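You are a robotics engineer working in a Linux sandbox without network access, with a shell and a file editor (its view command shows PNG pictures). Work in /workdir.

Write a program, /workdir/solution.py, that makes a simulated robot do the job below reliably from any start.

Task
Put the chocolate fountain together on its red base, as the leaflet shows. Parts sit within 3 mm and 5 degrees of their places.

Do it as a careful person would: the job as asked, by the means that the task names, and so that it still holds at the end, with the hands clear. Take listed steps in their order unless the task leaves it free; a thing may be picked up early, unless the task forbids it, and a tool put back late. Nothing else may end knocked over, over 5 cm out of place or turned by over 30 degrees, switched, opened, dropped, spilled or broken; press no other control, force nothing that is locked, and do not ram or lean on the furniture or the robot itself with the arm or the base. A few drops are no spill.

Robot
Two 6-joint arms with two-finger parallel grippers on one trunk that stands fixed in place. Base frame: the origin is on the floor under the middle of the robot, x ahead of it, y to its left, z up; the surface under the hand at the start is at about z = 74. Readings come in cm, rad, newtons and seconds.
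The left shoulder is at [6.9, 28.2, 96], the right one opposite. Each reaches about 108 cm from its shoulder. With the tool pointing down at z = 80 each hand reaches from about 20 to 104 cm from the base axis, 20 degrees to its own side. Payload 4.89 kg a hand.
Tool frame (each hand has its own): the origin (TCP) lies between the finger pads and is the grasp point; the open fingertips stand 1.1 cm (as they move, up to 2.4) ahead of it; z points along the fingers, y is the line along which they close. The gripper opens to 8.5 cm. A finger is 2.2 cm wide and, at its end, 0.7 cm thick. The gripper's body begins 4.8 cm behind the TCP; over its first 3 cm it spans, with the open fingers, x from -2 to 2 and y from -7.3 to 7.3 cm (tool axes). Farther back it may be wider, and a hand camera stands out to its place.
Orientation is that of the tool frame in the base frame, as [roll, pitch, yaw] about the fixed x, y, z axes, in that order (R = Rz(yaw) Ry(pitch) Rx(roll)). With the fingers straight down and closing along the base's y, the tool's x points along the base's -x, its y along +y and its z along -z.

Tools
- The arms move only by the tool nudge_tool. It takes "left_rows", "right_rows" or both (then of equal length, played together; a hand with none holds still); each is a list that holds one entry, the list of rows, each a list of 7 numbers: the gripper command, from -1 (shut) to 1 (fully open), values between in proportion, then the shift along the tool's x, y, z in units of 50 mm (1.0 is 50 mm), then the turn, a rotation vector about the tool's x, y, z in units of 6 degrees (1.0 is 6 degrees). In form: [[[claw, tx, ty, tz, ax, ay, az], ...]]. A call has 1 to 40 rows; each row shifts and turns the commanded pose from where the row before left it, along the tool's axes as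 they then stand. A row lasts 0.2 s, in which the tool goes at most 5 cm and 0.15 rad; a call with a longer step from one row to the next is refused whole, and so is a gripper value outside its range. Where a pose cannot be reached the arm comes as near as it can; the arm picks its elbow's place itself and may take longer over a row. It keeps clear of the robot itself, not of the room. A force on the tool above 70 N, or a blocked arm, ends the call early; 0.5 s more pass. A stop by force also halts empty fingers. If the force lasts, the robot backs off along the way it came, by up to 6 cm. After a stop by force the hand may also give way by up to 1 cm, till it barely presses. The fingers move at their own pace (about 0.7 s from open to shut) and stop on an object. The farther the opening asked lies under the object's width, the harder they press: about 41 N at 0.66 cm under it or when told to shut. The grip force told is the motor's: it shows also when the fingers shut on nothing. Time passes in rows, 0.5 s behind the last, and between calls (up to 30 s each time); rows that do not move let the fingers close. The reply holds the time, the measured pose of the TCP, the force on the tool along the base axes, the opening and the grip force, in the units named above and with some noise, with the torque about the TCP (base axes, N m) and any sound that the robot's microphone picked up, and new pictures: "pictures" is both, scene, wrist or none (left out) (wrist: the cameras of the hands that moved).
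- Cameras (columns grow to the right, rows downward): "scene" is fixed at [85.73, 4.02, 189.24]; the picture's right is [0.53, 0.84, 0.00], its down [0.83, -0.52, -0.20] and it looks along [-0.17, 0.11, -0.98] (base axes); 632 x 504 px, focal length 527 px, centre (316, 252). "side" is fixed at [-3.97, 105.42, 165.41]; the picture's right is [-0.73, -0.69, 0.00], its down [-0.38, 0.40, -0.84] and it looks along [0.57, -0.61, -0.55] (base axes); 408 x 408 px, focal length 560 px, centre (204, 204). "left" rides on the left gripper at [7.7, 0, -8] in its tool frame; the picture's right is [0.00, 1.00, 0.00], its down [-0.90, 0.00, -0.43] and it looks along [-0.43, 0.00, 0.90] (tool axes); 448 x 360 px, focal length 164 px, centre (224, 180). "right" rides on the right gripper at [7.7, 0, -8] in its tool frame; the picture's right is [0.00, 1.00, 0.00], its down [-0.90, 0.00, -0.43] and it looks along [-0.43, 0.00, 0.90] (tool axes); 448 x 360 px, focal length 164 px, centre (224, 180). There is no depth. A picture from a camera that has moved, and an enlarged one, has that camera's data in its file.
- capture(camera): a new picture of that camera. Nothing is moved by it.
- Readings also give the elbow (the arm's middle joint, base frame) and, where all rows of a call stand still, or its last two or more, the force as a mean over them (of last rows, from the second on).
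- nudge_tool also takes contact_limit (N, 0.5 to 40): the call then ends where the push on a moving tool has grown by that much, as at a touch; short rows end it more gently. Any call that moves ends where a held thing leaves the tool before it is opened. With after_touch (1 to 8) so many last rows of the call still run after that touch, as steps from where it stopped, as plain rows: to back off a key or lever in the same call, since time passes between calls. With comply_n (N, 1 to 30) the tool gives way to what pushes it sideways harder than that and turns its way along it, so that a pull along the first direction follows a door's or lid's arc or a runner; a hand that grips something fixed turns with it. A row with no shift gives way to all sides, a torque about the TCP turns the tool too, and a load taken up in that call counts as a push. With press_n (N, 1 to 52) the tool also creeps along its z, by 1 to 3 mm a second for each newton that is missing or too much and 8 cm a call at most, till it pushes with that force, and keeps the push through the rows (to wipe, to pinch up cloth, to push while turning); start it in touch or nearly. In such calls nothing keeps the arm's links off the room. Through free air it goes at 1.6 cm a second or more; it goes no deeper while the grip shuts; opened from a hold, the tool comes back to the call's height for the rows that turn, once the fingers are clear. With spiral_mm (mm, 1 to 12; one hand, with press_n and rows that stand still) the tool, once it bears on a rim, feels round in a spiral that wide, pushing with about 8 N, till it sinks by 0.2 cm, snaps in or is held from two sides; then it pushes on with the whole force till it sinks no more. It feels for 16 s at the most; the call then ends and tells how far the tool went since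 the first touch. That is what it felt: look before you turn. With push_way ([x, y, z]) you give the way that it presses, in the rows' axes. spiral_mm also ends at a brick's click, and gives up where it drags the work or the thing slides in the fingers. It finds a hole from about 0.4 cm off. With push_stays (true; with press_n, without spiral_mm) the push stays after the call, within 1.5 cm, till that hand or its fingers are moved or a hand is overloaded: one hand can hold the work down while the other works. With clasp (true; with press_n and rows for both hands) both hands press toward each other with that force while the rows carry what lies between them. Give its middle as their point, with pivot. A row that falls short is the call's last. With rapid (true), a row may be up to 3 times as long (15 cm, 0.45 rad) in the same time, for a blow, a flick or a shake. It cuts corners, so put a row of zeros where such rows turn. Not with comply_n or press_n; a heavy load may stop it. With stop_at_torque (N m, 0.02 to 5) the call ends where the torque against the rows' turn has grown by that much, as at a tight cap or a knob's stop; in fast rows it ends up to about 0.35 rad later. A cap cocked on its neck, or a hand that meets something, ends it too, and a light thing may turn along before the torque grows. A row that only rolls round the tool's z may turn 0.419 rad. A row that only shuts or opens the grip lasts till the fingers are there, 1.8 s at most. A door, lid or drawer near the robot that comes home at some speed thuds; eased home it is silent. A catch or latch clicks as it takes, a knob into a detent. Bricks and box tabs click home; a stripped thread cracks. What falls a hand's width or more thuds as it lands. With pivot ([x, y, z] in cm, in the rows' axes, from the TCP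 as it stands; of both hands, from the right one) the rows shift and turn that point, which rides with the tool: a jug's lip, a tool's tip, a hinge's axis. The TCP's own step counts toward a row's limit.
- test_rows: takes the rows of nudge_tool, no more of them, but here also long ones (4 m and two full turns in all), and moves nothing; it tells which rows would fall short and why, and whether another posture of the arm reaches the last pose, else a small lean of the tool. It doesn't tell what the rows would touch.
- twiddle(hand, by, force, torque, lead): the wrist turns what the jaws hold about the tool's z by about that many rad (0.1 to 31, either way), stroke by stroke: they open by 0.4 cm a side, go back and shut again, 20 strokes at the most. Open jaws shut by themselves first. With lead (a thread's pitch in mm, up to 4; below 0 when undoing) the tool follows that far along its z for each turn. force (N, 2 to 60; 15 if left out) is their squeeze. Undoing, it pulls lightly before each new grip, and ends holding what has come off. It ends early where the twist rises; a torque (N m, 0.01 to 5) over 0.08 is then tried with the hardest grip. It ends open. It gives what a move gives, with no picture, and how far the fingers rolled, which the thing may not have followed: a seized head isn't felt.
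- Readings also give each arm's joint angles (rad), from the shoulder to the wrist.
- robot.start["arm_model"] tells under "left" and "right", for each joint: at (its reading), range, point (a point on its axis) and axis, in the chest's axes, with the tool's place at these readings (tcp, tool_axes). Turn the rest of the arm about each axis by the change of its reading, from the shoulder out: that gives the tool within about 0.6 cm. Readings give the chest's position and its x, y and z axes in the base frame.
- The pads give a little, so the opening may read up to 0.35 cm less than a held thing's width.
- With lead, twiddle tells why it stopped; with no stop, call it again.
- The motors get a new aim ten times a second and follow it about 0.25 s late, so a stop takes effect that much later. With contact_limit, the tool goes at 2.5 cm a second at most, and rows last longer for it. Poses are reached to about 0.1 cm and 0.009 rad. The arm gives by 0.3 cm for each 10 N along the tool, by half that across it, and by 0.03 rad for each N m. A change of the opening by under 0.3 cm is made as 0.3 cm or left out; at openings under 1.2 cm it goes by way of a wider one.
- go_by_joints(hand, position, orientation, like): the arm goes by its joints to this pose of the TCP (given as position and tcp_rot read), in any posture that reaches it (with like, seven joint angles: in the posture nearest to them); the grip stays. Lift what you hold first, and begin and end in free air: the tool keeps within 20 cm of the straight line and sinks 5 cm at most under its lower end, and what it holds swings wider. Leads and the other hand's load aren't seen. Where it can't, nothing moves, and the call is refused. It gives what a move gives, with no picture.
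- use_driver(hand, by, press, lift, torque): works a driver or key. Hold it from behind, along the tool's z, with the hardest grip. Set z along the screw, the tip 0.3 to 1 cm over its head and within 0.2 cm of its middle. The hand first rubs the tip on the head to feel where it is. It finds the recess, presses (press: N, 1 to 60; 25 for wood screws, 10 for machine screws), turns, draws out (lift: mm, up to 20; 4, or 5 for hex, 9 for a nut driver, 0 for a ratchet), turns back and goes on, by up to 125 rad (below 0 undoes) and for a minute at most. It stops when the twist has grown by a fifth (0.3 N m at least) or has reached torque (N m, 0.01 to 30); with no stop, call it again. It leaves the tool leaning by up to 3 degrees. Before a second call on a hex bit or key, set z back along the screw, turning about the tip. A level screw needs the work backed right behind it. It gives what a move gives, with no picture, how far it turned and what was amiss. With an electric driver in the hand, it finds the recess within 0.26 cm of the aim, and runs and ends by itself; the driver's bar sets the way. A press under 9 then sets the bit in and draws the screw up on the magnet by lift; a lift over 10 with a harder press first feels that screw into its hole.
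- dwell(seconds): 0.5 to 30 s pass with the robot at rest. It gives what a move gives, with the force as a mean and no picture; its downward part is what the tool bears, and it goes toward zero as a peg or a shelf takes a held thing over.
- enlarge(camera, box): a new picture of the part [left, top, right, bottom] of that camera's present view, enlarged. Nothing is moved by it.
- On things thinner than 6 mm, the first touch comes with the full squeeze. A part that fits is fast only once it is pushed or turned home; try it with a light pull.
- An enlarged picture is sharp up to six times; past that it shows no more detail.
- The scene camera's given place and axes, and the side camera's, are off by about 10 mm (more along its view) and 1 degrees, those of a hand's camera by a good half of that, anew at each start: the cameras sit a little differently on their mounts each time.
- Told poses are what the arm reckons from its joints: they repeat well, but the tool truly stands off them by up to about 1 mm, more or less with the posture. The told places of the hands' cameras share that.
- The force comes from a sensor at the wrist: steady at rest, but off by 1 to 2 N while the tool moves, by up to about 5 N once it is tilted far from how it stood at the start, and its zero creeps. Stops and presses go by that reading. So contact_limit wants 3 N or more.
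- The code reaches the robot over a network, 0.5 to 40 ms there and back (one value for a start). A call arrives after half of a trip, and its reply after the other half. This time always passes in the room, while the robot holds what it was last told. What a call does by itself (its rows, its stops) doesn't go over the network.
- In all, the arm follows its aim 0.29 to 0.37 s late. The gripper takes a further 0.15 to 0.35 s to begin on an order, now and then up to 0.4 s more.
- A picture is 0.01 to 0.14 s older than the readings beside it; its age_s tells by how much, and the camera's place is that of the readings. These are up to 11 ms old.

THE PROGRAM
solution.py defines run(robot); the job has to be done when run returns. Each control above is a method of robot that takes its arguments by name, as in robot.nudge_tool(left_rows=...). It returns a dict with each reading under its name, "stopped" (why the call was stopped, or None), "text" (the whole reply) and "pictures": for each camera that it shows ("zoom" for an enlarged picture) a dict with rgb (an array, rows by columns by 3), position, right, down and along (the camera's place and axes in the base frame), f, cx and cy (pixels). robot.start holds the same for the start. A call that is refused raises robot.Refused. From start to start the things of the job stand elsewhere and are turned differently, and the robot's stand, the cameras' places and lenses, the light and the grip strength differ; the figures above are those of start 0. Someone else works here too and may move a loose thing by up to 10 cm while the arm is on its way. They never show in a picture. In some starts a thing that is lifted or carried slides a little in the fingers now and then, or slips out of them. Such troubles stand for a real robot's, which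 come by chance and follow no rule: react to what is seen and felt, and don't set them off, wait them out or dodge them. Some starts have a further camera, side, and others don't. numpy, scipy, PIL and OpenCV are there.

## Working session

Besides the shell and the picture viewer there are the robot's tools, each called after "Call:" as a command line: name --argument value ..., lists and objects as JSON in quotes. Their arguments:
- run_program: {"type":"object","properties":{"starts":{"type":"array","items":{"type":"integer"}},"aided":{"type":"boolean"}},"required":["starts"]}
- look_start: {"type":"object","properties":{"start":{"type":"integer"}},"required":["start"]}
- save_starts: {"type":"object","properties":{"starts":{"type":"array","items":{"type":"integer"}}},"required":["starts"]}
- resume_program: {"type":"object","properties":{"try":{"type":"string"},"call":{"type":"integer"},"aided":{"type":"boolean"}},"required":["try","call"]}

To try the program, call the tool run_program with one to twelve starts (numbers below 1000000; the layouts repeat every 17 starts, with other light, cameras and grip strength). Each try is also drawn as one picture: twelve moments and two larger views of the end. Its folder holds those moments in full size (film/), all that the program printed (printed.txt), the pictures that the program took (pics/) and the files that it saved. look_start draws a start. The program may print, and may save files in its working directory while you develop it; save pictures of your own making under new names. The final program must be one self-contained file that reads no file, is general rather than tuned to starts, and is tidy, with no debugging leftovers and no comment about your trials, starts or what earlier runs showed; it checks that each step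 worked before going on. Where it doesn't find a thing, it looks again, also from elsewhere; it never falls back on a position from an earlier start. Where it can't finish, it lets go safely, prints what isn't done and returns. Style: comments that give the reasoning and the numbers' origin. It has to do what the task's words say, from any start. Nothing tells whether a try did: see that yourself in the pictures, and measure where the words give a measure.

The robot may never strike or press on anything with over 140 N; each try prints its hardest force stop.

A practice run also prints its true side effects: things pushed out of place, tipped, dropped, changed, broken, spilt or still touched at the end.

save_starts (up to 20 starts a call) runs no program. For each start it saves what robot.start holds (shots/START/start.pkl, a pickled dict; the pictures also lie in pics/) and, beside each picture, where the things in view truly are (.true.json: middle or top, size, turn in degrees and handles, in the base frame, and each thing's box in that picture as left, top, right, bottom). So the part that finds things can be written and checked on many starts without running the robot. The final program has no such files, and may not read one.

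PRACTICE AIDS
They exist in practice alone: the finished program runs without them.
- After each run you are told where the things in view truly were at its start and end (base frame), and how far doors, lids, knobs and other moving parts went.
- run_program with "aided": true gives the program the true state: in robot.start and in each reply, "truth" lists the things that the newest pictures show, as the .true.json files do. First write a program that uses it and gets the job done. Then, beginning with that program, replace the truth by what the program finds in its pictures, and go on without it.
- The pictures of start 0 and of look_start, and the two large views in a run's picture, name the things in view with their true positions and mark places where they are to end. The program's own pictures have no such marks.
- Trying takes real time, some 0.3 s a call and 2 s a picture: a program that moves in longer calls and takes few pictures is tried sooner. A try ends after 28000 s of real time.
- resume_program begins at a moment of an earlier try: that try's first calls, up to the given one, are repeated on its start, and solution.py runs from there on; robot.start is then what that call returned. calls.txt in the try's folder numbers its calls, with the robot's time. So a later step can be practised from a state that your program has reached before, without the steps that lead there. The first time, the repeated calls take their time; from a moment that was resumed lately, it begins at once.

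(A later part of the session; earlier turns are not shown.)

```bash
cd /workdir && ls && wc -l src/* && cat build.sh && cat src/00_head.py src/10_shapes.py
```

```text
build.sh
dev
pics
runs
shots
solution.py
src
start0
   95 src/00_head.py
  234 src/10_shapes.py
  190 src/20_picture.py
  171 src/25_search.py
  121 src/30_arm.py
   70 src/40_hand.py
  116 src/50_bench.py
  222 src/60_plan.py
  174 src/65_survey.py
  225 src/70_job.py
 1618 total
#!/bin/sh
cd /workdir
python3 - "$@" <<'P'
import glob,sys
parts=[open(f).read().strip('\n') for f in sorted(glob.glob('src/[0-9]*.py'))+sys.argv[1:]]
open('solution.py','w').write('\n\n\n'.join(parts)+'\n')
P
python3 -m py_compile solution.py && rm -rf __pycache__ && wc -l solution.py
"""Put the chocolate fountain together: basin, auger, column, three tiers, crown.

Every part is a turned body, so one kind of model serves all of them: its outline, fitted to the
edges in enlarged pictures.  The fixed camera finds the parts, a hand's camera measures each one
before it is gripped, again in the fingers, and once more on its seat.  Lengths are in cm.
"""
import copy
from collections import namedtuple
from functools import partial

import cv2
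import numpy as np
from scipy.optimize import least_squares
from scipy.spatial.transform import Rotation

UP = np.array([0.0, 0.0, 1.0])
TABLE = 74.0            # given with the task
BOARD = TABLE + 1.0     # the blue board is 1 cm thick
BOARD_HALF = np.array([15.0, 42.0])                 # half its depth and length
TABLE_FROM, TABLE_TO = (-42.0, -60.0), (38.0, 60.0)  # the table's corners, from the board's middle


def unit(v):
    return v / (np.linalg.norm(v, axis=-1, keepdims=True) + 1e-12)


def dot(a, b):
    return (a * b).sum(-1)


def turn(vector):
    return Rotation.from_rotvec(vector).as_matrix()


def turn_vector(matrix):
    return Rotation.from_matrix(matrix).as_rotvec()


def angle(a, b):
    return float(np.arctan2(np.linalg.norm(np.cross(a, b)), a @ b))


def swing(a, b):
    """The smallest rotation that takes direction a to direction b."""
    axis = np.cross(a, b)
    if np.linalg.norm(axis) < 1e-9:
        axis = np.cross(a, [0.3, 0.5, 0.8])
    return turn(unit(axis) * angle(a, b))


def heading(azimuth):
    return np.stack([np.cos(azimuth), np.sin(azimuth), np.zeros_like(azimuth)], -1)


class Pose:
    """A position p with axes R (as columns), or a stack of them."""

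    def __init__(self, p, R=None):
        self.p = np.array(p, float)
        self.R = np.eye(3) if R is None else np.array(R, float)

    def __matmul__(self, other):
        return Pose(self.p + (self.R @ other.p[..., None])[..., 0], self.R @ other.R)

    def __getitem__(self, index):
        return Pose(self.p[index], self.R[index])

    @property
    def z(self):
        return self.R[..., 2]

    def inverse(self):
        return Pose(-self.R.T @ self.p, self.R.T)

    def out(self, points):
        return np.asarray(points) @ self.R.T + self.p

    def into(self, points):
        return (np.asarray(points) - self.p) @ self.R

    def shifted(self, by):
        return Pose(self.p + by, self.R)

    def turned(self, rotation, about):
        return Pose(about + rotation @ (self.p - about), rotation @ self.R)

    def toward(self, other, share):
        return Pose(self.p + share * (other.p - self.p),
                    turn(share * turn_vector(other.R @ self.R.T)) @ self.R)

    def gap(self, other):
        """How far (cm) and by what angle the other pose is off."""
        return np.linalg.norm(other.p - self.p), np.linalg.norm(turn_vector(other.R @ self.R.T))


# ---------------------------------------------------------------------------------------------
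# The things
# ---------------------------------------------------------------------------------------------

class Turned:
    """A turned body.  outline: its cut as (radius, height), counter-clockwise."""

    has_spin = False

    def __init__(self, outline):
        self.outline = np.array(outline, float)
        self.rough = self       # the shape that a search goes by
        self.views = {}         # edges already worked out for the search
        self.ends = np.roll(self.outline, -1, 0)
        along = unit(self.ends - self.outline)
        self.normals = np.c_[along[:, 1], -along[:, 0]]
        self.radius, self.height = self.outline.max(0)
        self.middle = np.array([0.0, 0.0, self.height / 2])
        self._distance = None

    def hull(self, count=12):
        """Points on the outside, enough to frame the body or to find its lowest point."""
        corners = cv2.convexHull(self.rough.outline.astype(np.float32))[:, 0]
        around = heading(np.arange(count) * 2 * np.pi / count)
        return np.vstack([r * around + z * UP for r, z in corners])

    def balls(self):
        """Balls that roughly fill the body's hull, as in hand_balls."""
        size = min(self.radius, self.height / 2)
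        ring, rise = self.radius - size, self.height - 2 * size
        around = heading(np.linspace(0, 2 * np.pi, int(2 * np.pi * ring / size) + 1, endpoint=False))
        centres = [share * ring * way + (size + z) * UP for share in (0.0, 0.5, 1.0) for way in around
                   for z in np.linspace(0, rise, int(rise / size) + 1)]
        return np.array([(*centre, size, 0.4 * size) for centre in np.unique(centres, axis=0)])

    def edges(self, eye, step):
        """Points, about step apart, and their tangents, on the edges seen from eye."""
        far, side = np.hypot(eye[0], eye[1]), np.arctan2(eye[1], eye[0])
        points, tangents, outward = [], [], []
        for i, ((r, z), (r1, z1), n) in enumerate(zip(self.outline, self.ends, self.normals)):
            before = self.normals[i - 1]
            if r > 0.05:
                # A corner of the cut shows as a circle if it is sharp (over 21 degrees) or
                # where only one of its two faces looks at the camera.
                count = max(12, int(2 * np.pi * r / step))
                radial = heading(side + (np.arange(count) + 0.5) * 2 * np.pi / count)
                view = np.c_[radial @ eye - r, np.full(count, eye[2] - z)]
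                faces = (view @ n > 0).astype(int) + (view @ before > 0)
                radial = radial[(faces == 1) | ((faces == 2) & (n @ before < 0.93))]
                mean = unit(n + before)
                points.append(r * radial + z * UP)
                tangents.append(np.cross(UP, radial))
                outward.append(mean[0] * radial + mean[1] * UP)
            if n[0] > 0.3 and far > 1e-6:
                # An outer wall shows two lines where the sight grazes it.
                cosine = (r - n[1] * (eye[2] - z) / n[0]) / far
                count = int(np.hypot(r1 - r, z1 - z) / step + 0.5)
                if abs(cosine) < 1 and count:
                    share = (np.arange(count)[:, None] + 0.5) / count
                    for sign in (-1, 1):
                        radial = heading(side + sign * np.arccos(cosine))
                        run = (r1 - r) * radial + (z1 - z) * UP
                        points.append(r * radial + z * UP + share * run)
                        tangents.append(np.tile(unit(run), (count, 1)))
                        outward.append(np.tile(n[0] * radial + n[1] * UP, (count, 1)))
        points, tangents = np.vstack(points), np.vstack(tangents)
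        seen = ~self.hides(points + 0.03 * np.vstack(outward), eye)
        return points[seen], tangents[seen]

    def hides(self, points, eye):
        """Which of the points lie behind this body, seen from eye?"""
        ray = eye - points
        z, dz = points[:, 2:], ray[:, 2:]
        nr, nz = self.normals.T
        nr = np.where(np.abs(nr) < 1e-3, 1e-3, nr)      # a flat face as a very blunt cone
        # Each face is a cone nr * r = e - nz * z, which the ray meets at a quadratic's roots.
        g, dg = nr * self.outline[:, 0] + nz * (self.outline[:, 1] - z), -nz * dz
        a = nr ** 2 * (ray[:, :2] ** 2).sum(1)[:, None] - dg ** 2
        b = nr ** 2 * (ray[:, :2] * points[:, :2]).sum(1)[:, None] - g * dg
        c = nr ** 2 * (points[:, :2] ** 2).sum(1)[:, None] - g ** 2
        root = b * b - a * c
        run = self.ends - self.outline
        hidden = np.zeros(len(points), bool)
        for sign in (-1, 1):
            t = (-b + sign * np.sqrt(np.maximum(root, 0))) / np.where(a == 0, 1e-12, a)
            r = np.hypot(points[:, :1] + t * ray[:, :1], points[:, 1:2] + t * ray[:, 1:2])
            dr, dh = r - self.outline[:, 0], z + t * dz - self.outline[:, 1]
            share = (dr * run[:, 0] + dh * run[:, 1]) / (run ** 2).sum(1)
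            hidden |= ((root > 0) & (t > 0) & (t < 1) & (share >= 0) & (share <= 1)
                       & (np.abs(dr * nr + dh * nz) < 0.01)).any(1)
        return hidden

    def distance(self, points):
        """Distance of points from the body, below zero inside; from a 0.5 mm map of the cut."""
        cell, rim = 0.05, 15.0
        if self._distance is None:
            size = int((self.height + 2 * rim) / cell), int((self.radius + rim) / cell)
            solid = np.zeros(size, np.uint8)
            cv2.fillPoly(solid, [np.round((self.rough.outline + [0, rim]) / cell).astype(np.int32)], 1)
            self._distance = cell * (cv2.distanceTransform(1 - solid, cv2.DIST_L2, 5)
                                     - cv2.distanceTransform(solid, cv2.DIST_L2, 5))
        rows, columns = self._distance.shape
        row = np.clip((points[..., 2] + rim) / cell + 0.5, 0, rows - 1).astype(int)
        column = np.minimum(np.hypot(points[..., 0], points[..., 1]) / cell + 0.5, columns - 1)
        return self._distance[row, column.astype(int)]


class Auger(Turned):
    """Hub, shaft and cap, with a right-handed flight of 8 turns, 1.35 apart and 0.22 thick."""

    has_spin = True

    def __init__(self, on_stand=False):
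        self.foot = 0.6 * on_stand
        start = [(0, 0), (2.2, 0), (2.2, 0.5)] if on_stand else [(0, 2.3), (0.5, 2.3), (0.5, 0)]

        def outline(middle):
            return np.vstack([start, np.add([(0.92, 0), (0.92, 2.2), *middle, (0.7, 13.3), (0.7, 15.1),
                                             (0.61, 15.35), (0.4, 15.6), (0, 15.6)], [0, self.foot])])

        super().__init__(outline([(0.7, 2.4), (0.42, 2.4), (0.42, 13.3)]))
        self.rough = Turned(outline([(1.03, 2.7), (1.03, 13.0)]))
        self.radius = self.rough.radius

    def edges(self, eye, step):
        points, tangents = super().edges(eye, step)
        bare = np.abs(points[:, 2] - self.foot - 7.9) > 5.65        # the flight hides the rest
        around = np.arange(1.0, 16 * np.pi - 1.0, step)
        radial = heading(around)
        rim = 1.05 * radial + (self.foot + 2.7 + 1.35 * around[:, None] / (2 * np.pi)) * UP
        run = unit(1.05 * np.cross(UP, radial) + 1.35 / (2 * np.pi) * UP)
        rim[:, 2] -= 0.22 * (eye[2] > rim[:, 2])        # of its two rims the farther one stands out
        near = radial @ unit(eye * [1, 1, 0]) > -0.1
        return np.vstack([points[bare], rim[near]]), np.vstack([tangents[bare], run[near]])

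    def hides(self, points, eye):
        return self.rough.hides(points, eye)


class Leaflet:
    """A card that leans back, toward x, on a flat foot; y runs along its lower edge."""

    half_width, half_depth, height, lean = 21.0, 9.65, 26.5, np.radians(30)

    def distance(self, points):
        x, y, z = np.moveaxis(points, -1, 0)
        before = z * np.sin(self.lean) - (x + self.half_depth) * np.cos(self.lean)
        return np.maximum.reduce([before, x - self.half_depth, np.abs(y) - self.half_width,
                                  z - self.height])

    def hides(self, points, eye):
        way = points[:, None] + np.arange(0, 45, 1.5)[:, None] * unit(eye - points)[:, None]
        return (self.distance(way) < 0.5).any(1)

    def hull(self):
        face = self.face(np.array([[-1], [1]]), np.array([0, 1]))
        return np.vstack([face, face[::2] * [-1, 1, 1]])

    def face(self, across, up):
        """Points of the printed face: across from -1 to 1, up from 0 to 1."""
        across, up = (np.ravel(share) for share in np.broadcast_arrays(across, up))
        return np.c_[up * self.height * np.tan(self.lean) - self.half_depth,
                     across * self.half_width, up * self.height]


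def tier(bore, neck, dome):
    """A dome (its outside, from the rim inward) 0.3 thick, under a neck 1.6 high."""
    foot = dome[-1][1] + 0.35
    under = [(r - 0.15, z - 0.25) for r, z in dome[:0:-1]] + [(dome[0][0] - 0.25, 0)]
    return Turned([(bore, foot - 0.28)] + under + dome
                  + [(neck, foot), (neck, foot + 1.6), (bore, foot + 1.6)])


class Thing:
    """What is known of one thing.

    walls: the (radius, from, to) of the walls that fingers can hold, the best first.
    rests: the ways it can lie on a flat top, as (lean of its axis, height of its middle).
    """

    def __init__(self, name, shape, walls=(), rests=()):
        self.name, self.shape, self.walls = name, shape, walls
        self.rests = rests or [(0.0, shape.height / 2)]
        self.pose = None        # None: not found
        self.seated = False

    @property
    def middle(self):
        return self.pose.out(self.shape.middle)


# The outlines were measured, to about 0.3 mm, by fitting circles to pictures from several sides.
def make_things():
    base = Turned([(0, 0), (7.52, 0), (7.58, 1.5), (7.38, 3.5), (6.96, 5.3), (6.6, 6.17),
                   (6.02, 6.85), (1.18, 6.85), (1.18, 8.58), (0.98, 8.8), (0.39, 8.8),
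                   (0.39, 10.8), (0.24, 11.0), (0, 11.0)])
    basin = Turned([(1.23, 0), (6.55, 0), (9.44, 2.48), (9.3, 2.68), (8.93, 2.55), (6.45, 0.3),
                    (1.6, 0.3), (1.6, 3.1), (1.23, 3.1)])
    column = Turned([(1.7, 0), (2.47, 0), (2.46, 6.2), (2.15, 6.2), (2.12, 10.4), (1.85, 10.4),
                     (1.82, 14.3), (1.54, 14.3), (1.5, 17.6), (1.16, 17.6), (1.16, 3.6), (1.7, 3.0)])
    crown = Turned([(1.6, 0), (1.95, 0), (1.95, 1.35), (2.7, 2.5), (2.7, 3.5), (2.39, 3.5),
                    (2.39, 2.5), (1.65, 1.5), (1.17, 1.5), (1.17, 1.1), (1.6, 1.1)])
    large = tier(2.19, 2.6, [(6.8, 0), (6.1, 1.17), (5.55, 1.68), (4.0, 2.55)])
    medium = tier(1.89, 2.3, [(5.4, 0), (4.92, 0.93), (4.42, 1.51), (3.3, 2.15)])
    small = tier(1.59, 2.0, [(4.1, 0), (3.75, 0.83), (3.4, 1.33), (2.8, 1.75)])
    stand = Turned([(0, 0), (2.2, 0), (2.2, 0.5), (0.4, 0.6), (0.4, 2.6), (0, 2.6)])
    things = [
        Thing("base", base), Thing("stand", stand), Thing("leaflet", Leaflet()),
        Thing("basin", basin, [(1.6, 0.9, 3.1)]),
        Thing("auger", Auger(), [(0.7, 13.4, 15.6), (1.05, 9.5, 12.5), (1.05, 6.0, 9.0)],
              [(0.0, 7.8), (np.pi / 2, 1.05)]),
        Thing("column", column, [(1.51, 14.3, 17.6), (1.81, 10.4, 14.3), (2.11, 6.2, 10.4),
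                                 (2.45, 2.0, 6.2)], [(0.0, 8.8), (1.64, 2.25)]),
        Thing("large tier", large, [(2.6, 2.9, 4.5)]),
        Thing("medium tier", medium, [(2.3, 2.5, 4.1)]),
        Thing("small tier", small, [(2.0, 2.1, 3.7)]),
        Thing("crown", crown, [(2.7, 1.5, 3.5)], [(0.0, 1.75), (1.28, 2.37), (np.pi, 1.75)]),
    ]
    return {thing.name: thing for thing in things}


# The leaflet's order.  For each part: what guides it, how high it sits on that, how far above
# its seat it is free of all, how far above its seat the play narrows to about 1 mm, and at
# what height in the part its close bore begins.
Seat = namedtuple("Seat", "guide height free tight mouth")
SEATS = {
    "basin": Seat("base", 7.0, 4.0, 1.7, 0.0),
    "auger": Seat("basin", 1.8, 2.2, 2.1, 0.0),
    "column": Seat("basin", 0.4, 17.0, 2.8, 0.0),
    "large tier": Seat("column", 3.55, 14.1, 4.2, 2.62),
    "medium tier": Seat("column", 8.15, 9.5, 3.9, 2.22),
    "small tier": Seat("column", 12.45, 5.2, 3.3, 1.82),
    "crown": Seat("column", 16.5, 1.1, 1.1, 0.0),
}
```

```bash
cd /workdir && cat src/20_picture.py src/25_search.py
```

```text
# ---------------------------------------------------------------------------------------------
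# Pictures, and fitting the things to them
# ---------------------------------------------------------------------------------------------

class Camera:
    """mount: where the camera truly sits, in the frame that the robot tells for it."""

    def __init__(self, robot, name, hand=None):
        self.robot, self.name, self.hand = robot, name, hand
        self.mount = Pose([0, 0, 0])
        self.first = Picture(robot.start["pictures"][name], self)
        self.on_tool = hand and hand.pose.inverse() @ self.first.told

    def view(self, tool=None, covers=()):
        """A picture with the camera's lens and place alone, to work out what it would show."""
        view = copy.copy(self.first)
        view.covers = list(covers)
        if self.hand:
            view.told = (tool or self.hand.pose) @ self.on_tool
        return view

    def picture(self, covers, points=None, room=0.0):
        """A new picture, enlarged on these points and some room round them; None if out of view."""
        if points is None:
            return Picture(self.robot.capture(camera=self.name)["pictures"][self.name], self, covers)
        view = self.view()
        pixels = view.project(np.vstack([points + room * way for way in (*np.eye(3), *-np.eye(3))]))
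        low, high = np.clip([pixels.min(0), pixels.max(0)], 0, view.size)
        if (high - low).min() < 4:
            return None
        # The box gets the picture's own shape; past six times no more detail shows.
        half = view.size / 2 * np.clip(((high - low) / view.size).max(), 1 / 6, 1)
        middle = np.clip((low + high) / 2, half, view.size - half)
        box = [int(round(edge)) for edge in (*(middle - half), *(middle + half))]
        return Picture(self.robot.enlarge(camera=self.name, box=box)["pictures"]["zoom"], self, covers)


class Picture:
    def __init__(self, data, camera, covers=()):
        """covers: the (shape, pose) of what may hide a thing in this picture."""
        self.camera, self.covers = camera, list(covers)
        self.rgb = np.asarray(data["rgb"])
        axes = np.c_[data["right"], data["down"], data["along"]]
        self.told = Pose(data["position"], turn(turn_vector(axes)))
        self.f = data["f"]
        self.centre = np.array([data["cx"], data["cy"]]) - 0.5     # pixel middles are whole
        self.size = np.array(self.rgb.shape[1::-1])
        self._tensor, self._fields = None, {}

    @property
    def pose(self):
        return self.told @ self.camera.mount

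    def project(self, points):
        local = self.pose.into(points)
        return self.centre + self.f * local[..., :2] / np.maximum(local[..., 2:], 0.1)

    def ray(self, pixels):
        flat = (np.asarray(pixels, float) - self.centre) / self.f
        return np.concatenate([flat, np.ones_like(flat[..., :1])], -1) @ self.pose.R.T

    def sample(self, image, points):
        """The values that an image of this picture's size has where these points show."""
        u, v = np.moveaxis(np.clip(self.project(points) + 0.5, 0, self.size - 1).astype(int), -1, 0)
        return image[v, u]

    def shows(self, pixels, rim=3):
        return ((pixels > rim) & (pixels < self.size - 1 - rim)).all(-1)

    def scale(self, point):
        """Pixels for each cm at that point."""
        return self.f / max(self.pose.into(point)[2], 3.0)

    @property
    def tensor(self):
        """The colour gradient's square (xx, xy, yy), in units of the picture's own grain."""
        if self._tensor is None:
            # The root lifts the edges in dark regions; the blur takes out the pixel grain.
            image = cv2.GaussianBlur(np.sqrt(self.rgb.astype(np.float32) + 8) * 16, (0, 0), 0.8)
            gx, gy = cv2.Sobel(image, -1, 1, 0) / 8, cv2.Sobel(image, -1, 0, 1) / 8
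            tensor = np.dstack([(gx * gx).sum(2), (gx * gy).sum(2), (gy * gy).sum(2)])
            grain = np.percentile((tensor[..., 0] + tensor[..., 2])[::3, ::3], 40)
            self._tensor = tensor / np.float32(np.clip(grain, 0.7, 4.0))
        return self._tensor

    def field(self, blur):
        """Direction of the edges (doubled angle), 0 to 1 long; blur widens their reach."""
        blur = max(1, round(2 * blur)) / 2
        if blur not in self._fields:
            xx, xy, yy = cv2.split(cv2.GaussianBlur(self.tensor, (0, 0), blur))
            field = (xx - yy + 2j * xy) / (xx + yy + 12)
            field[[0, -1]] = field[:, [0, -1]] = 0
            self._fields[blur] = field.astype(np.complex64)
        return self._fields[blur]

    def edges(self, shape, pose, others=(), spacing=5.0):
        """Points and tangents of those of the shape's edges that this picture can show."""
        eye, step = self.pose.p, 0.6 * spacing / self.scale(pose.out(shape.middle))
        points, tangents = shape.edges(pose.into(eye), step)
        points, tangents = pose.out(points), tangents @ pose.R.T
        # Thin them out to an even spacing in the picture, so that foreshortened edges count less.
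        pixels = self.project(points)
        lengths = np.linalg.norm(self.project(points + step * tangents) - pixels, axis=1) / spacing
        keep = np.diff(np.floor(np.cumsum(np.minimum(lengths, 1))), prepend=0) > 0
        keep &= self.shows(pixels) & (points[:, 2] > TABLE - 0.5)
        points, tangents = points[keep], tangents[keep]
        for cover, place in [*self.covers, *others]:
            if cover is not shape and len(points):
                keep = ~cover.hides(place.into(points + 0.05 * unit(eye - points)), place.into(eye))
                points, tangents = points[keep], tangents[keep]
        return points, tangents

    def trace(self, points, tangents):
        """The pixels of edge points, and the edges' normals there."""
        pixels = self.project(points)
        run = unit(self.project(points + 0.01 * tangents) - pixels)
        return pixels, np.c_[run[:, 1], -run[:, 0]]

    def share(self, shape, pose, others):
        """How much of the shape's edges is in view, of what would be if nothing hid or cut them."""
        whole = copy.copy(self)
        whole.covers, whole.centre, whole.size = [], self.centre + 5000, self.size + 10000
        return len(self.edges(shape, pose, others, 2.0)[0]) / max(len(whole.edges(shape, pose, (), 2.0)[0]), 1)

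    def nearest_edges(self, pixels, normals, reach):
        """For each pixel, the way along its normal to the likeliest edge, and a weight."""
        steps = np.arange(-reach - 1, reach + 1.01, 0.5)
        where = (pixels[:, None] + steps[:, None] * normals[:, None]).astype(np.float32)
        beside = (1.2 * normals[:, None, ::-1] * [1, -1]).astype(np.float32)
        xx, xy, yy = np.moveaxis(sum(cv2.remap(self.tensor, where + k * beside, None,
                                               cv2.INTER_LINEAR) for k in (-1, 0, 1)) / 3, 2, 0)
        nx, ny = normals[:, :1], normals[:, 1:]
        across = np.maximum(xx * nx * nx + 2 * xy * nx * ny + yy * ny * ny, 0)
        # An edge counts if it stands out from the grain and runs the way the model's does.
        worth = (across / (xx + yy + 1e-6)) ** 4 * across / (across + 8)
        level = np.sqrt(across)
        before, here, after = level[:, :-4], level[:, 2:-2], level[:, 4:]
        peak = (here >= level[:, 1:-3]) & (here > level[:, 3:-1]) & (2 * here > before + after)
        merit = peak * worth[:, 2:-2] * here ** 0.25 * np.exp(-(steps[2:-2] / reach) ** 2)
        best = np.arange(len(pixels)), merit.argmax(1)
        bend = np.maximum(2 * here[best] - before[best] - after[best], 1e-6)
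        way = steps[2:-2][best[1]] + np.clip(0.5 * (after[best] - before[best]) / bend, -0.5, 0.5)
        return way, peak[best] * worth[:, 2:-2][best]

    def support(self, shape, pose, others=()):
        """Share of the shape's visible edges that the picture bears out; less if few of them show."""
        pixels, normals = self.trace(*self.edges(shape, pose, others))
        if len(pixels) == 0:
            return 0.0
        way, worth = self.nearest_edges(pixels, normals, 2)
        return ((worth > 0.3) & (np.abs(way) < 1.25)).sum() / max(len(pixels), 60)

    def agreement(self, shape, pose):
        """Like support, but it tells a near miss from a wide one."""
        pixels, normals = self.trace(*self.edges(shape, pose))
        u, v = (pixels + 0.5).astype(int).T
        return (self.field(2)[v, u] * (normals[:, 0] - 1j * normals[:, 1]) ** 2).real.sum()


def fit(picture, shape, pose, expected, spread, others, reaches):
    """Move the pose till the shape's edges meet the picture's.

    spread: how far it may be from expected: sideways and in height (cm), and in lean (rad).
    others: the (shape, pose) of further things that may hide it.
    Gauss-Newton, with the edges sought anew in each round, as far as reaches (pixels) tell.
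    """
    spread = np.array([spread[0], spread[0], spread[1]] + [spread[2]] * 3)
    eye = picture.pose
    points, tangents = picture.edges(shape, pose, others)
    own_points, own_tangents = pose.into(points), tangents @ pose.R
    for reach in reaches if len(points) > 5 else ():
        points = pose.out(own_points)
        pixels, normals = picture.trace(points, own_tangents @ pose.R.T)
        way, worth = picture.nearest_edges(pixels, normals, reach)
        local, middle = eye.into(points), pose.out(shape.middle)
        pull = np.c_[normals, -dot(normals, local[:, :2]) / local[:, 2]] * picture.f / local[:, 2:]
        pull = pull @ eye.R.T                   # pixels for each cm that a point moves
        rows = np.c_[pull, np.cross(points - middle, pull)]
        tie = np.diag(1 / spread)
        if shape.has_spin:
            tie[3:, 3:] = tie[3:, 3:] @ (np.eye(3) - 0.999 * np.outer(pose.z, pose.z))
        off = np.r_[expected.out(shape.middle) - middle, turn_vector(swing(pose.z, expected.z))] / spread
        step = np.zeros(6)
        for width in (reach, reach / 2, reach / 3, reach / 3):
            # Wrong matches fade out.  Neighbouring points err alike, hence the low weight.
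            weight = 0.3 * worth / (1 + ((way - rows @ step) / width) ** 2) ** 2
            step = np.linalg.solve(tie.T @ tie + rows.T @ (weight[:, None] * rows),
                                   tie.T @ off + rows.T @ (weight * way))
        pose = pose.turned(turn(step[3:]), middle).shifted(step[:3])
    return pose
def view_of(shape, elevation, far, count=72):
    """Edge points and tangents as seen from so many 5-degree steps off the axis, x to the eye."""
    far = 2 ** (round(2 * np.log2(far)) / 2)
    if (elevation, far) not in shape.views:
        off = np.radians(5 * elevation + 2.5)
        points, tangents = shape.edges(shape.middle + far * np.array([np.sin(off), 0, np.cos(off)]), 0.3)
        some = np.linspace(0, len(points) - 1, count).astype(int)
        shape.views[elevation, far] = (np.float32(points[some] - shape.middle),
                                       np.float32(tangents[some]))
    return shape.views[elevation, far]


def alignment(picture, points, tangents, poses, blur):
    """For each of many poses: how well the picture's edges run along these (at most 1)."""
    field, eye, scores = picture.field(blur), picture.pose, []
    points, tangents = np.float32(points), np.float32(tangents)
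    for first in range(0, len(poses.p), 1000):
        some = poses[first:first + 1000]
        frames = np.float32(some.R.transpose(0, 2, 1) @ eye.R)
        local, run = points @ frames + np.float32(eye.into(some.p))[:, None], tangents @ frames
        depth = np.maximum(local[..., 2], 1.0)
        x, y = local[..., 0] / depth, local[..., 1] / depth
        way = ((run[..., 0] - x * run[..., 2]) + 1j * (y * run[..., 2] - run[..., 1])) ** 2
        u = np.clip(x * picture.f + (picture.centre[0] + 0.5), 0, picture.size[0] - 1)
        v = np.clip(y * picture.f + (picture.centre[1] + 0.5), 0, picture.size[1] - 1)
        scores.append(-((field[v.astype(int), u.astype(int)] * way).real / (np.abs(way) + 1e-9)).mean(1))
    return np.concatenate(scores)


def match(picture, shape, middles, axes, blur):
    """The alignment of a shape in plain view, with any of these middles and axes."""
    to_eye = picture.pose.p - middles
    elevations = np.arccos(np.clip(dot(unit(to_eye), axes), -0.9999, 0.9999)) // np.radians(5)
    beside = unit(np.cross(axes, to_eye))
    poses = Pose(middles, np.stack([np.cross(beside, axes), beside, axes], -1))
    far = np.median(np.linalg.norm(to_eye, axis=1))
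    scores = np.zeros(len(middles))
    for elevation in np.unique(elevations):
        chosen = elevations == elevation
        scores[chosen] = alignment(picture, *view_of(shape.rough, elevation, far), poses[chosen], blur)
    return scores


def climb(rate, middles, axes, spread, scale, rounds=5, tries=24):
    """Improve each pose, as rate scores it, by ever smaller random steps, at first as large as spread."""
    random = np.random.default_rng(0)
    every = np.arange(len(middles))
    for size in 0.65 ** np.arange(rounds):
        steps = size * random.normal(size=(len(middles), tries, 6))
        steps[:, 0] = 0
        new_middles = middles[:, None] + steps[..., :3] * [spread[0], spread[0], spread[1]]
        new_axes = unit(axes[:, None] + steps[..., 3:] * spread[2])
        scores = rate(new_middles.reshape(-1, 3), new_axes.reshape(-1, 3),
                      min(0.5 * size * spread[0] * scale, 5)).reshape(-1, tries)
        best = every, scores.argmax(1)
        middles, axes = new_middles[best], new_axes[best]
    return middles, axes, scores[best]


def best_apart(middles, scores, count, apart):
    """Indices of the highest scores whose places lie apart."""
    order, chosen = np.argsort(-scores)[:4000], []
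    while len(order) and len(chosen) < count:
        chosen.append(order[0])
        order = order[np.linalg.norm(middles[order] - middles[order[0]], axis=1) > apart]
    return chosen


def posed(shape, middle, axis, like=None):
    """The pose with this middle and axis, spun about the axis as little as may be from like."""
    like = np.eye(3) if like is None else like.R
    axes = swing(like[:, 2], axis) @ like
    return Pose(middle - axes @ shape.middle, axes)


def sweep(picture, thing, spots):
    """The likeliest (score, pose) of a thing at rest whose middle is seen before one of the spots."""
    shape, found = thing.shape, []
    sights = (spots - picture.pose.p) / (spots - picture.pose.p)[:, 2:]
    for lean, height in thing.rests:
        middles, ways = spots + height * sights, np.zeros(1)
        if 0.1 < lean < 3.0:
            ways = np.radians(np.arange(0, 360, 5 if shape.height > 8 else 30))     # it lies
            middles = middles[::len(middles) // 600 + 1]
        axes = np.repeat(np.sin(lean) * heading(ways) + np.cos(lean) * UP, len(middles), 0)
        middles = np.tile(middles, (len(ways), 1))
        scores = match(picture, shape, middles, axes, min(0.2 * picture.scale(spots[0]), 5))
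        best = best_apart(middles + 4 * axes, scores, 24 if len(ways) == 1 else 60, 0.7)
        # A short part may lean by 20 degrees on the board's edge.
        middles, axes, scores = climb(partial(match, picture, shape), middles[best], axes[best],
                                      (0.3, 0.4, 0.15 if shape.height < 8 else 0.04), picture.scale(spots[0]))
        found += [(scores[i] - 0.1 * (lean > 0), posed(shape, middles[i], axes[i]))
                  for i in best_apart(middles, scores, 2, 2.5)]
    return found


def pin_down(picture, shape, expected, spread, others=()):
    """Find a shape near where it is expected.  Returns its pose and the picture's support of it."""
    def rate(middles, axes, blur):
        return alignment(picture, points[some] - middle, tangents[some],
                         Pose(middles, turn(np.cross(expected.z, axes))), blur)

    def refined(pose, reaches):
        if shape.has_spin:
            spun = [pose @ Pose([0, 0, 0], turn(spin * UP)) for spin in np.arange(16) * np.pi / 8]
            pose = max(spun, key=lambda p: picture.agreement(shape, p))
        pose = fit(picture, shape, pose, expected, spread, others, reaches)
        return picture.support(shape, pose, others), pose

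    middle = expected.out(shape.middle)
    scale = picture.scale(middle)
    points, tangents = picture.edges(shape.rough, expected, others)
    if len(points) < 10:
        return expected, 0.0
    some = np.linspace(0, len(points) - 1, 100).astype(int)
    steps = np.random.default_rng(0).normal(size=(int(np.clip(5000 * spread[0], 1000, 6000)), 6))
    middles = middle + steps[:, :3] * [spread[0], spread[0], 0.6 * spread[1]]
    axes = unit(expected.z + steps[:, 3:] * 0.6 * spread[2])
    reach = np.clip(0.2 * spread[0], 0.06, 0.25)
    best = best_apart(middles, rate(middles, axes, min(0.6 * reach * scale, 6)), 24, reach)
    middles, axes, scores = climb(rate, middles[best], axes[best],
                                  (reach, 0.4 * spread[1], 0.4 * spread[2]), scale, 7)
    starts = [posed(shape, middles[i], axes[i], expected) for i in best_apart(middles, scores, 3, 0.12)]
    results = [refined(pose, reaches) for pose in starts + [expected]
               for reaches in ((6, 4, 3, 2, 2), (2, 2, 2))]
    # Close edges can be taken for their neighbours, which shows as a wrong distance.
    _, pose = max(results, key=lambda result: result[0])
    sight = pose.out(shape.middle) - picture.pose.p
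    results += [refined(pose.shifted(share * sight), (3, 2, 2, 2)) for share in (-0.016, -0.008, 0, 0.008, 0.016)]
    support, pose = max(results, key=lambda result: result[0])
    return pose, support


def warmth(picture):
    """How red against blue each pixel is: about 0.55 on the wood, -0.45 on the board."""
    rgb = cv2.GaussianBlur(picture.rgb, (0, 0), 1.0).astype(np.float32) + 8
    return np.log(rgb[..., 0] / rgb[..., 2]), rgb[..., 0]


def find_board(picture):
    """The pose, y along it, of the largest blue patch if that has the board's size, or None."""
    _, labels, stats, _ = cv2.connectedComponentsWithStats(np.uint8(warmth(picture)[0] < -0.12))
    for label in 1 + np.argsort(-stats[1:, cv2.CC_STAT_AREA])[:4]:
        rays = picture.ray(np.argwhere(labels == label)[:, ::-1])
        points = picture.pose.p + rays * (BOARD - picture.pose.p[2]) / rays[:, 2:]
        middle, size, way = cv2.minAreaRect(np.float32(points[:, :2]))
        if np.abs(np.sort(size) / 2 - BOARD_HALF).max() < 5:
            way = (way + 90 * (size[0] > size[1]) + 90) % 180 - 90
            return Pose([*middle, TABLE], turn(np.radians(way) * UP))
    return None


def find_leaflet(picture, shape, paper, board):
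    """The pose at which paper (a mask) fills the leaflet's face and goes no farther."""
    paper = cv2.morphologyEx(np.uint8(paper), cv2.MORPH_CLOSE, np.ones((9, 9), np.uint8))  # the print
    paper = cv2.GaussianBlur(2 * np.float32(paper) - 1, (0, 0), 1.5)
    paper[[0, -1]] = paper[:, [0, -1]] = 0
    line, ends = np.linspace(0, 1, 9), np.array([[-1.0], [1.0]])
    inside = np.vstack([shape.face(1.9 * line - 0.95, np.array([[0.03], [0.35], [0.65], [0.97]])),
                        shape.face(0.96 * ends, line)])
    beyond = np.vstack([shape.face(2 * line - 1, np.array([[-0.04], [1.04]])),
                        shape.face(1.05 * ends, line)])
    points, weights = np.vstack([inside, beyond]), np.r_[np.ones(len(inside)), -np.ones(len(beyond))]
    random = np.random.default_rng(0)
    guesses = random.uniform([10, -50, -0.6], [38, 50, 0.6], (12000, 3))     # behind the board
    for size in 0.6 ** np.arange(6):
        poses = board @ Pose(guesses * [1, 1, 0], turn(guesses * UP))
        scores = picture.sample(paper, poses.p[:, None] + points @ poses.R.transpose(0, 2, 1)) @ weights
        best = np.argsort(-scores)[:20]
        guesses = np.repeat(guesses[best], 100, 0) + size * random.normal(size=(2000, 3)) * [2, 2, 0.08]
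    return poses[best[0]]
```

```bash
cd /workdir && cat src/30_arm.py src/40_hand.py src/50_bench.py
```

```text
# ---------------------------------------------------------------------------------------------
# The arms' geometry
# ---------------------------------------------------------------------------------------------

OPEN = 8.5
# Link lengths, read off robot.start["arm_model"].
UPPER_ARM, FOREARM, SIDESTEP, WRIST, HAND = 42.5, 39.2, 13.4, 10.0, 24.2
CAMERA_AT = np.array([7.7, 0.0, -8.0])


def fingertip(opening):
    """How far the tips stand ahead of the TCP: 1.1 open, 2.4 shut, on a 5.7 cm link's arc."""
    return np.sqrt(5.715 ** 2 - (opening / 2 - 0.59) ** 2) - 3.29


def hand_balls(opening):
    """Balls that fill the gripper and its camera: (x, y, z, radius, room to keep), tool frame."""
    tip, half = fingertip(opening), opening / 2
    balls = []
    for side in (-1, 1):
        for x in (-0.75, 0.0, 0.75):        # pads: 2.2 wide, 0.7 thick
            balls += [(x, side * (half + 0.35), tip - back, 0.38, 0.05)
                      for back in (0.35, 1.0, 1.7, 2.4, 3.1)]
        for x in (-0.5, 0.5):               # the fingers' backs and their links to the body
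            balls += [(x, side * (half + 0.8), tip - 1.9, 0.6, 0.1),
                      (x, side * (half + 1.0), tip - 3.1, 0.7, 0.1)]
        for x in (-0.9, 0.9):
            for share in (0.0, 0.33, 0.67, 1.0):
                z = (1 - share) * (tip - 4.6) - share * 7.6
                balls += [(x, side * ((1 - share) * (half + 0.8) + share * 1.6), z, 1.0, 0.3),
                          (x, side * ((1 - share) * (half + 2.1) + share * (half / 2 + 3.9)),
                           z - 0.9 * share, 1.0, 0.3)]
    balls += [(x, y, -5.9, 1.1, 0.3) for x in (-1.0, 1.0) for y in (-1.4, 0.0, 1.4)]    # palm
    balls += [(0, 0, -8.2, 3.0, 0.5), (0, 0, -10.6, 3.9, 0.5), (0, 0, -13.2, 3.9, 0.6),
              (0, 0, -16.5, 4.0, 0.8), (0, 0, -20.0, 4.1, 1.0)]
    balls += [(-4.2, y, z, 1.6, 0.4) for y in (-1.0, 1.0) for z in (-8.2, -10.4)]   # box at its back
    balls += [(4.7, 0, -11.0, 1.1, 0.4), (6.2, 0, -10.3, 1.1, 0.4), (8.3, 0, -9.1, 2.1, 0.4)]  # camera
    return np.array(balls)


class Balls:
    """Part of the robot, as something that hides things or is in the way."""

    def __init__(self, centres, radii):
        self.centres, self.radii = centres, radii

    def distance(self, points):
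        return (np.linalg.norm(points[..., None, :] - self.centres, axis=-1) - self.radii).min(-1)

    def hides(self, points, eye):
        to_ball = self.centres - eye
        far = np.linalg.norm(to_ball, axis=1)
        along = unit(points - eye) @ to_ball.T
        # A little more than their size closes the gaps between the balls.
        hit = (far ** 2 - along ** 2 < (self.radii + 0.15) ** 2) & (far > self.radii + 2.0)
        return (hit & (along > 0) & (along < np.linalg.norm(points - eye, axis=1)[:, None])).any(1)


class Arm:
    """Kinematics in the posture that the arms start in: elbow up, wrist not flipped.

    Joints: turn, shoulder, elbow, and the wrist's pitch, side swing and roll.
    """

    def __init__(self, name, start):
        model = start["arm_model"][name]
        self.name, self.side = name, 1 if name == "left" else -1
        self.shoulder = np.array(start["chest position"]) + model["point"][0]
        self.limits = np.delete(model["range"], 2, 0) + [0.12, -0.12]
        self.limits[2, 0] = 0.3                     # not stretched out straight
        self.limits[4] = 0.33, np.pi - 0.33         # nor near the wrist's singular places

    def joints(self, tool):
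        """The joint angles for poses of the tool, and how far they stay from their limits."""
        reach = tool.p - HAND * tool.z - self.shoulder
        far = np.maximum(np.hypot(reach[..., 0], reach[..., 1]), SIDESTEP)
        azimuth = np.arctan2(reach[..., 1], reach[..., 0]) + self.side * np.arcsin(SIDESTEP / far)
        ahead, left = heading(azimuth), heading(azimuth + np.pi / 2)
        pitch = np.arctan2(-dot(tool.z, ahead), -tool.z[..., 2])
        link = ahead * np.cos(pitch)[..., None] - UP * np.sin(pitch)[..., None]
        out, up = dot(reach - WRIST * link, ahead), (reach - WRIST * link)[..., 2]
        elbow = np.arccos(np.clip((out ** 2 + up ** 2 - UPPER_ARM ** 2 - FOREARM ** 2)
                                  / (2 * UPPER_ARM * FOREARM), -1, 1))
        lift = np.arctan2(out, up) - np.arctan2(FOREARM * np.sin(elbow),
                                                UPPER_ARM + FOREARM * np.cos(elbow))
        x = tool.R[..., 0]
        q = np.stack([-self.side * azimuth, lift, elbow, lift + elbow - pitch,
                      np.arccos(np.clip(-self.side * dot(tool.z, left), -1, 1)),
                      np.arctan2(self.side * dot(x, np.cross(tool.z, link)), -dot(x, link))], -1)
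        slack = np.minimum(q - self.limits[:, 0], self.limits[:, 1] - q).min(-1)
        return q, np.where(far > SIDESTEP + 10, slack, -1.0)

    def frames(self, q):
        """For rows of joint angles: the tool's poses, and the centres of balls that fill the links."""
        q = np.atleast_2d(q).T[..., None]
        ahead, left = heading(-self.side * q[0, :, 0]), heading(np.pi / 2 - self.side * q[0, :, 0])
        inward = -self.side * left

        def lean(by):
            return ahead * np.sin(by) + UP * np.cos(by)

        elbow = self.shoulder + UPPER_ARM * lean(q[1])
        forearm_end = elbow + FOREARM * lean(q[1] + q[2])
        link = lean(q[1] + q[2] - q[3] + np.pi / 2)
        wrist = forearm_end + SIDESTEP * inward
        centre = wrist + WRIST * link
        z = lean(q[1] + q[2] - q[3] + np.pi) * np.sin(q[4]) + inward * np.cos(q[4])
        x = self.side * np.cross(z, link) * np.sin(q[5]) - link * np.cos(q[5])
        balls = [elbow + share * (forearm_end - elbow) for share in np.arange(0, 1.01, 0.125)]
        balls += [forearm_end + by * inward for by in (-2.0, 4.5, 9.0, SIDESTEP)]
        balls += [wrist - 2 * link, wrist + 5 * link, centre, centre - 2 * z]
        return Pose(centre + HAND * z, np.stack([x, np.cross(z, x), z], -1)), np.stack(balls, 1)

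    def balls(self, q, hand):
        """Centres (for each row of q), radii and room to keep, of the links and the hand's balls."""
        tool, links = self.frames(q)
        centres = np.concatenate([tool.p[:, None] + hand[:, :3] @ tool.R.transpose(0, 2, 1), links], 1)
        count = links.shape[1]
        return centres, np.r_[hand[:, 3], [4.6] * count], np.r_[hand[:, 4], [1.2] * count]


class Mishap(Exception):
    """A step did not work out; the part is looked for and tried again."""


class Hand(Arm):
    """One arm of the robot.  pose: where the tool is.  aim: where it was last told to be."""

    def __init__(self, robot, name):
        super().__init__(name, robot.start)
        self.robot = robot
        self.read(robot.start)
        self.aim, self.asked = self.pose, OPEN
        self.camera = Camera(robot, name, self)
        self.load, self.held = None, None       # the thing in the fingers, and its pose in the tool
        # Beside the table's front corner the arm hides nothing from the fixed camera.
        self.rest = Pose([30, 62 * self.side, 112], turn(0.7 * self.side * UP) @ np.diag([-1, 1, -1]))

    def read(self, reply):
        def reading(key):
            return np.array(reply[f"{self.name}_{key}"])

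        self.pose = Pose(reading("position"), Rotation.from_euler("xyz", reading("tcp_rot")).as_matrix())
        self.q = np.delete(reading("joint angles"), 2)
        self.opening, self.force = float(reading("opening")), reading("wrist_force")

    def follow(self, poses, **options):
        """Pass through the poses, one row each.  Returns why the robot stopped early, or None."""
        for first in range(0, len(poses), 40):
            rows = []
            for pose in poses[first:first + 40]:
                step, self.aim = self.aim.inverse() @ pose, pose
                rows.append([2 * self.asked / OPEN - 1, *(step.p / 5).tolist(),
                             *(turn_vector(step.R) / np.radians(6)).tolist()])
            reply = self.robot.nudge_tool(**{f"{self.name}_rows": [rows]}, pictures="none", **options)
            self.read(reply)
            if self.load:
                self.load.pose = self.pose @ self.held
            far, askew = self.pose.gap(self.aim)
            if reply["stopped"] or far > 1.5 or askew > 0.1:
                self.aim = self.pose
                return reply["stopped"] or "it fell short"
        return None

    def straight(self, goal, step=2.0, **options):
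        """Go in a straight line; two still rows let the arm, which follows 0.3 s late, settle."""
        far, askew = self.aim.gap(goal)
        count = int(max(far / step, askew / 0.07)) + 1
        return self.follow([self.aim.toward(goal, (k + 1) / count) for k in range(count)] + [goal] * 2,
                           **options)

    def by_joints(self, corners):
        """Go from one set of joint angles to the next, easing in and out."""
        q = np.vstack([np.linspace(a, b, 60) for a, b in zip(corners, corners[1:])])
        tools = self.frames(q)[0]
        shifts = np.linalg.norm(np.diff(tools.p, axis=0), axis=1)
        turns = np.linalg.norm(turn_vector(tools.R[1:] @ tools.R[:-1].transpose(0, 2, 1)), axis=1)
        pace = 0.75 if self.load else 0.9       # of the 5 cm and 0.15 rad that a row may take
        rows = np.r_[0, np.cumsum(np.maximum(shifts / 5, turns / 0.15) / pace + 1e-9)]
        count = int(rows[-1]) + 3
        speeds = np.minimum(np.minimum(np.arange(count) + 1, count - np.arange(count)), 3)
        marks = rows[-1] * np.cumsum(speeds) / speeds.sum()
        tools = self.frames(np.transpose([np.interp(marks, rows, joint) for joint in q.T]))[0]
        # The model and the readings differ by a hair; the first row takes that up.
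        stopped = self.follow([tools[k] for k in range(count)] + [tools[-1]] * 2)
        if stopped:
            raise Mishap(f"the {self.name} arm stopped on its way: {stopped}")

    def set_opening(self, opening):
        self.asked = opening
        return self.follow([self.aim])
# ---------------------------------------------------------------------------------------------
# Keeping track of the things
# ---------------------------------------------------------------------------------------------

SURE = 0.55     # the least support of a thing that counts as seen
BY_SIZE = ("basin", "base", "large tier", "medium tier", "small tier", "column", "crown", "auger")


class Bench:
    """The table with its things, and the looking that keeps their poses true."""

    def __init__(self, robot):
        self.things = make_things()
        self.hands = [Hand(robot, "left"), Hand(robot, "right")]
        self.scene = Camera(robot, "scene")
        self.board = None

    def floor(self, points, rim=0.0):
        """Height of the board or table under points; rim widens the board."""
        on_board = (np.abs(self.board.into(points)[..., :2]) < BOARD_HALF + rim).all(-1)
        return np.where(on_board, BOARD, TABLE)

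    def table(self, step, rim=0.0):
        """A grid of points on the table and board, this far from the table's edge."""
        x, y = (np.arange(low + rim, high - rim, step) for low, high in zip(TABLE_FROM, TABLE_TO))
        points = self.board.out(np.stack(np.meshgrid(x, y, 0.0), -1)[:, :, 0])
        return np.dstack([points[..., :2], self.floor(points)])

    def others(self, *but):
        return [(thing.shape, thing.pose) for thing in self.things.values()
                if thing.pose and thing not in but]

    def covers(self):
        """The arms, as things that hide."""
        balls = [hand.balls(hand.q, hand_balls(hand.opening)) for hand in self.hands]
        return [(Balls(centres[0], radii), Pose([0, 0, 0])) for centres, radii, _ in balls]

    def measure(self, camera, thing, expected, spread):
        """Enlarge the place where a thing is expected.  Returns its pose and the support of that."""
        covers, others = self.covers(), self.others(thing)
        shown = camera.view(covers=covers).edges(thing.shape, expected, others, 1.5)[0]
        picture = camera.picture(covers, shown, 0.5 + 2 * spread[0]) if len(shown) > 10 else None
        if picture is None:
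            return expected, 0.0
        return pin_down(picture, thing.shape, expected, spread, others)

    def grounded(self, thing, pose, eye):
        """From afar the size tells little of the depth: slide along the sight to the resting height."""
        _, height = min(thing.rests, key=lambda rest: abs(rest[0] - angle(pose.z, UP)))
        middle = pose.out(thing.shape.middle)
        sight = (middle - eye) / (middle - eye)[2]
        floor = self.floor(middle + (BOARD + height - middle[2]) * sight)
        return pose.shifted((floor + height - middle[2]) * sight)

    def colours(self, picture):
        """Masks of what is neither wood nor board, and of pale paper, by the colours in this light."""
        warm, red = warmth(picture)
        points = self.table(2.0, 3.0)
        points = points[picture.shows(picture.project(points))]
        board, wood = points[points[:, 2] == BOARD], points[points[:, 2] == TABLE]
        blue = np.percentile(picture.sample(warm, board), 30) if len(board) > 30 else -0.45
        brown, bright = (np.median(picture.sample(image, wood)) if len(wood) > 30 else usual
                         for image, usual in ((warm, 0.55), (red, 220)))
        share = (warm - blue) / (brown - blue)
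        foreign = (share > 0.25) & ((share < 0.75) | (red < 0.65 * bright))
        return foreign, (share > 0.3) & (share < 0.85) & (red > 0.55 * bright)

    def search(self, picture, things):
        """Look for these things, the largest first, at every foreign patch in a wide picture."""
        def account_for(shape, pose):
            outline = cv2.convexHull(np.int32(picture.project(pose.out(shape.hull())) + 0.5))
            cv2.fillConvexPoly(free, outline, 0)
            cv2.polylines(free, [outline], True, 0, 3)

        foreign = self.colours(picture)[0]
        free = np.ones(foreign.shape, np.uint8)
        for other in self.others():
            account_for(*other)
        # Thin lines of mixed colour, as along the board's edge, are no things.
        foreign = cv2.morphologyEx(foreign * free, cv2.MORPH_OPEN, np.ones((3, 3), np.uint8))
        grid = self.table(0.5, 2.0)
        marked = picture.shows(picture.project(grid)) & (picture.sample(foreign, grid) > 0)
        for arm, _ in picture.covers:
            marked[marked] = ~arm.hides(grid[marked], picture.pose.p)
        marked = cv2.morphologyEx(np.uint8(marked), cv2.MORPH_OPEN, np.ones((2, 2), np.uint8))
        # Fill in the bores, and the sides that mirror the wood.
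        marked = cv2.dilate(marked, np.ones((3, 3), np.uint8))
        marked = cv2.morphologyEx(marked, cv2.MORPH_CLOSE, cv2.getStructuringElement(2, (7, 7)))
        count, labels = cv2.connectedComponents(marked)
        patches = [grid[labels == label] for label in range(1, count)]
        patches = sorted((spots for spots in patches if len(spots) > 30), key=len)[-14:]
        patches = [(picture.camera.picture(picture.covers, spots, 5.0), spots) for spots in patches]
        auger, stand = self.things["auger"], self.things["stand"]
        for thing in things:
            if thing is auger:
                # The thin auger is told best by the white disc that it stands on.
                both = self.identify(patches, Thing("auger on its stand", Auger(on_stand=True)))
                if both:
                    stand.pose, auger.pose = both, both.shifted(0.6 * UP)
            thing.pose = thing.pose or self.identify(patches, thing)
            if thing.pose:
                account_for(thing.shape, thing.pose)
                patches = [(view, spots[picture.sample(free, spots) > 0]) for view, spots in patches]

    def identify(self, patches, thing):
        """The pose of the thing in one of these (close-up, spots), checked in a picture of its own."""
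        guesses = [(score, guess, close_up) for close_up, spots in patches if close_up and len(spots) > 15
                   for score, guess in sweep(close_up, thing, spots)]
        best, most = None, SURE
        for _, guess, close_up in sorted(guesses, key=lambda guess: -guess[0])[:6]:
            pose, support = self.measure(close_up.camera, thing, guess, (0.5, 1.2, 0.1))
            if support > most:
                best, most = self.grounded(thing, pose, close_up.pose.p), support
            if support > SURE + 0.07:
                break
        return best
```

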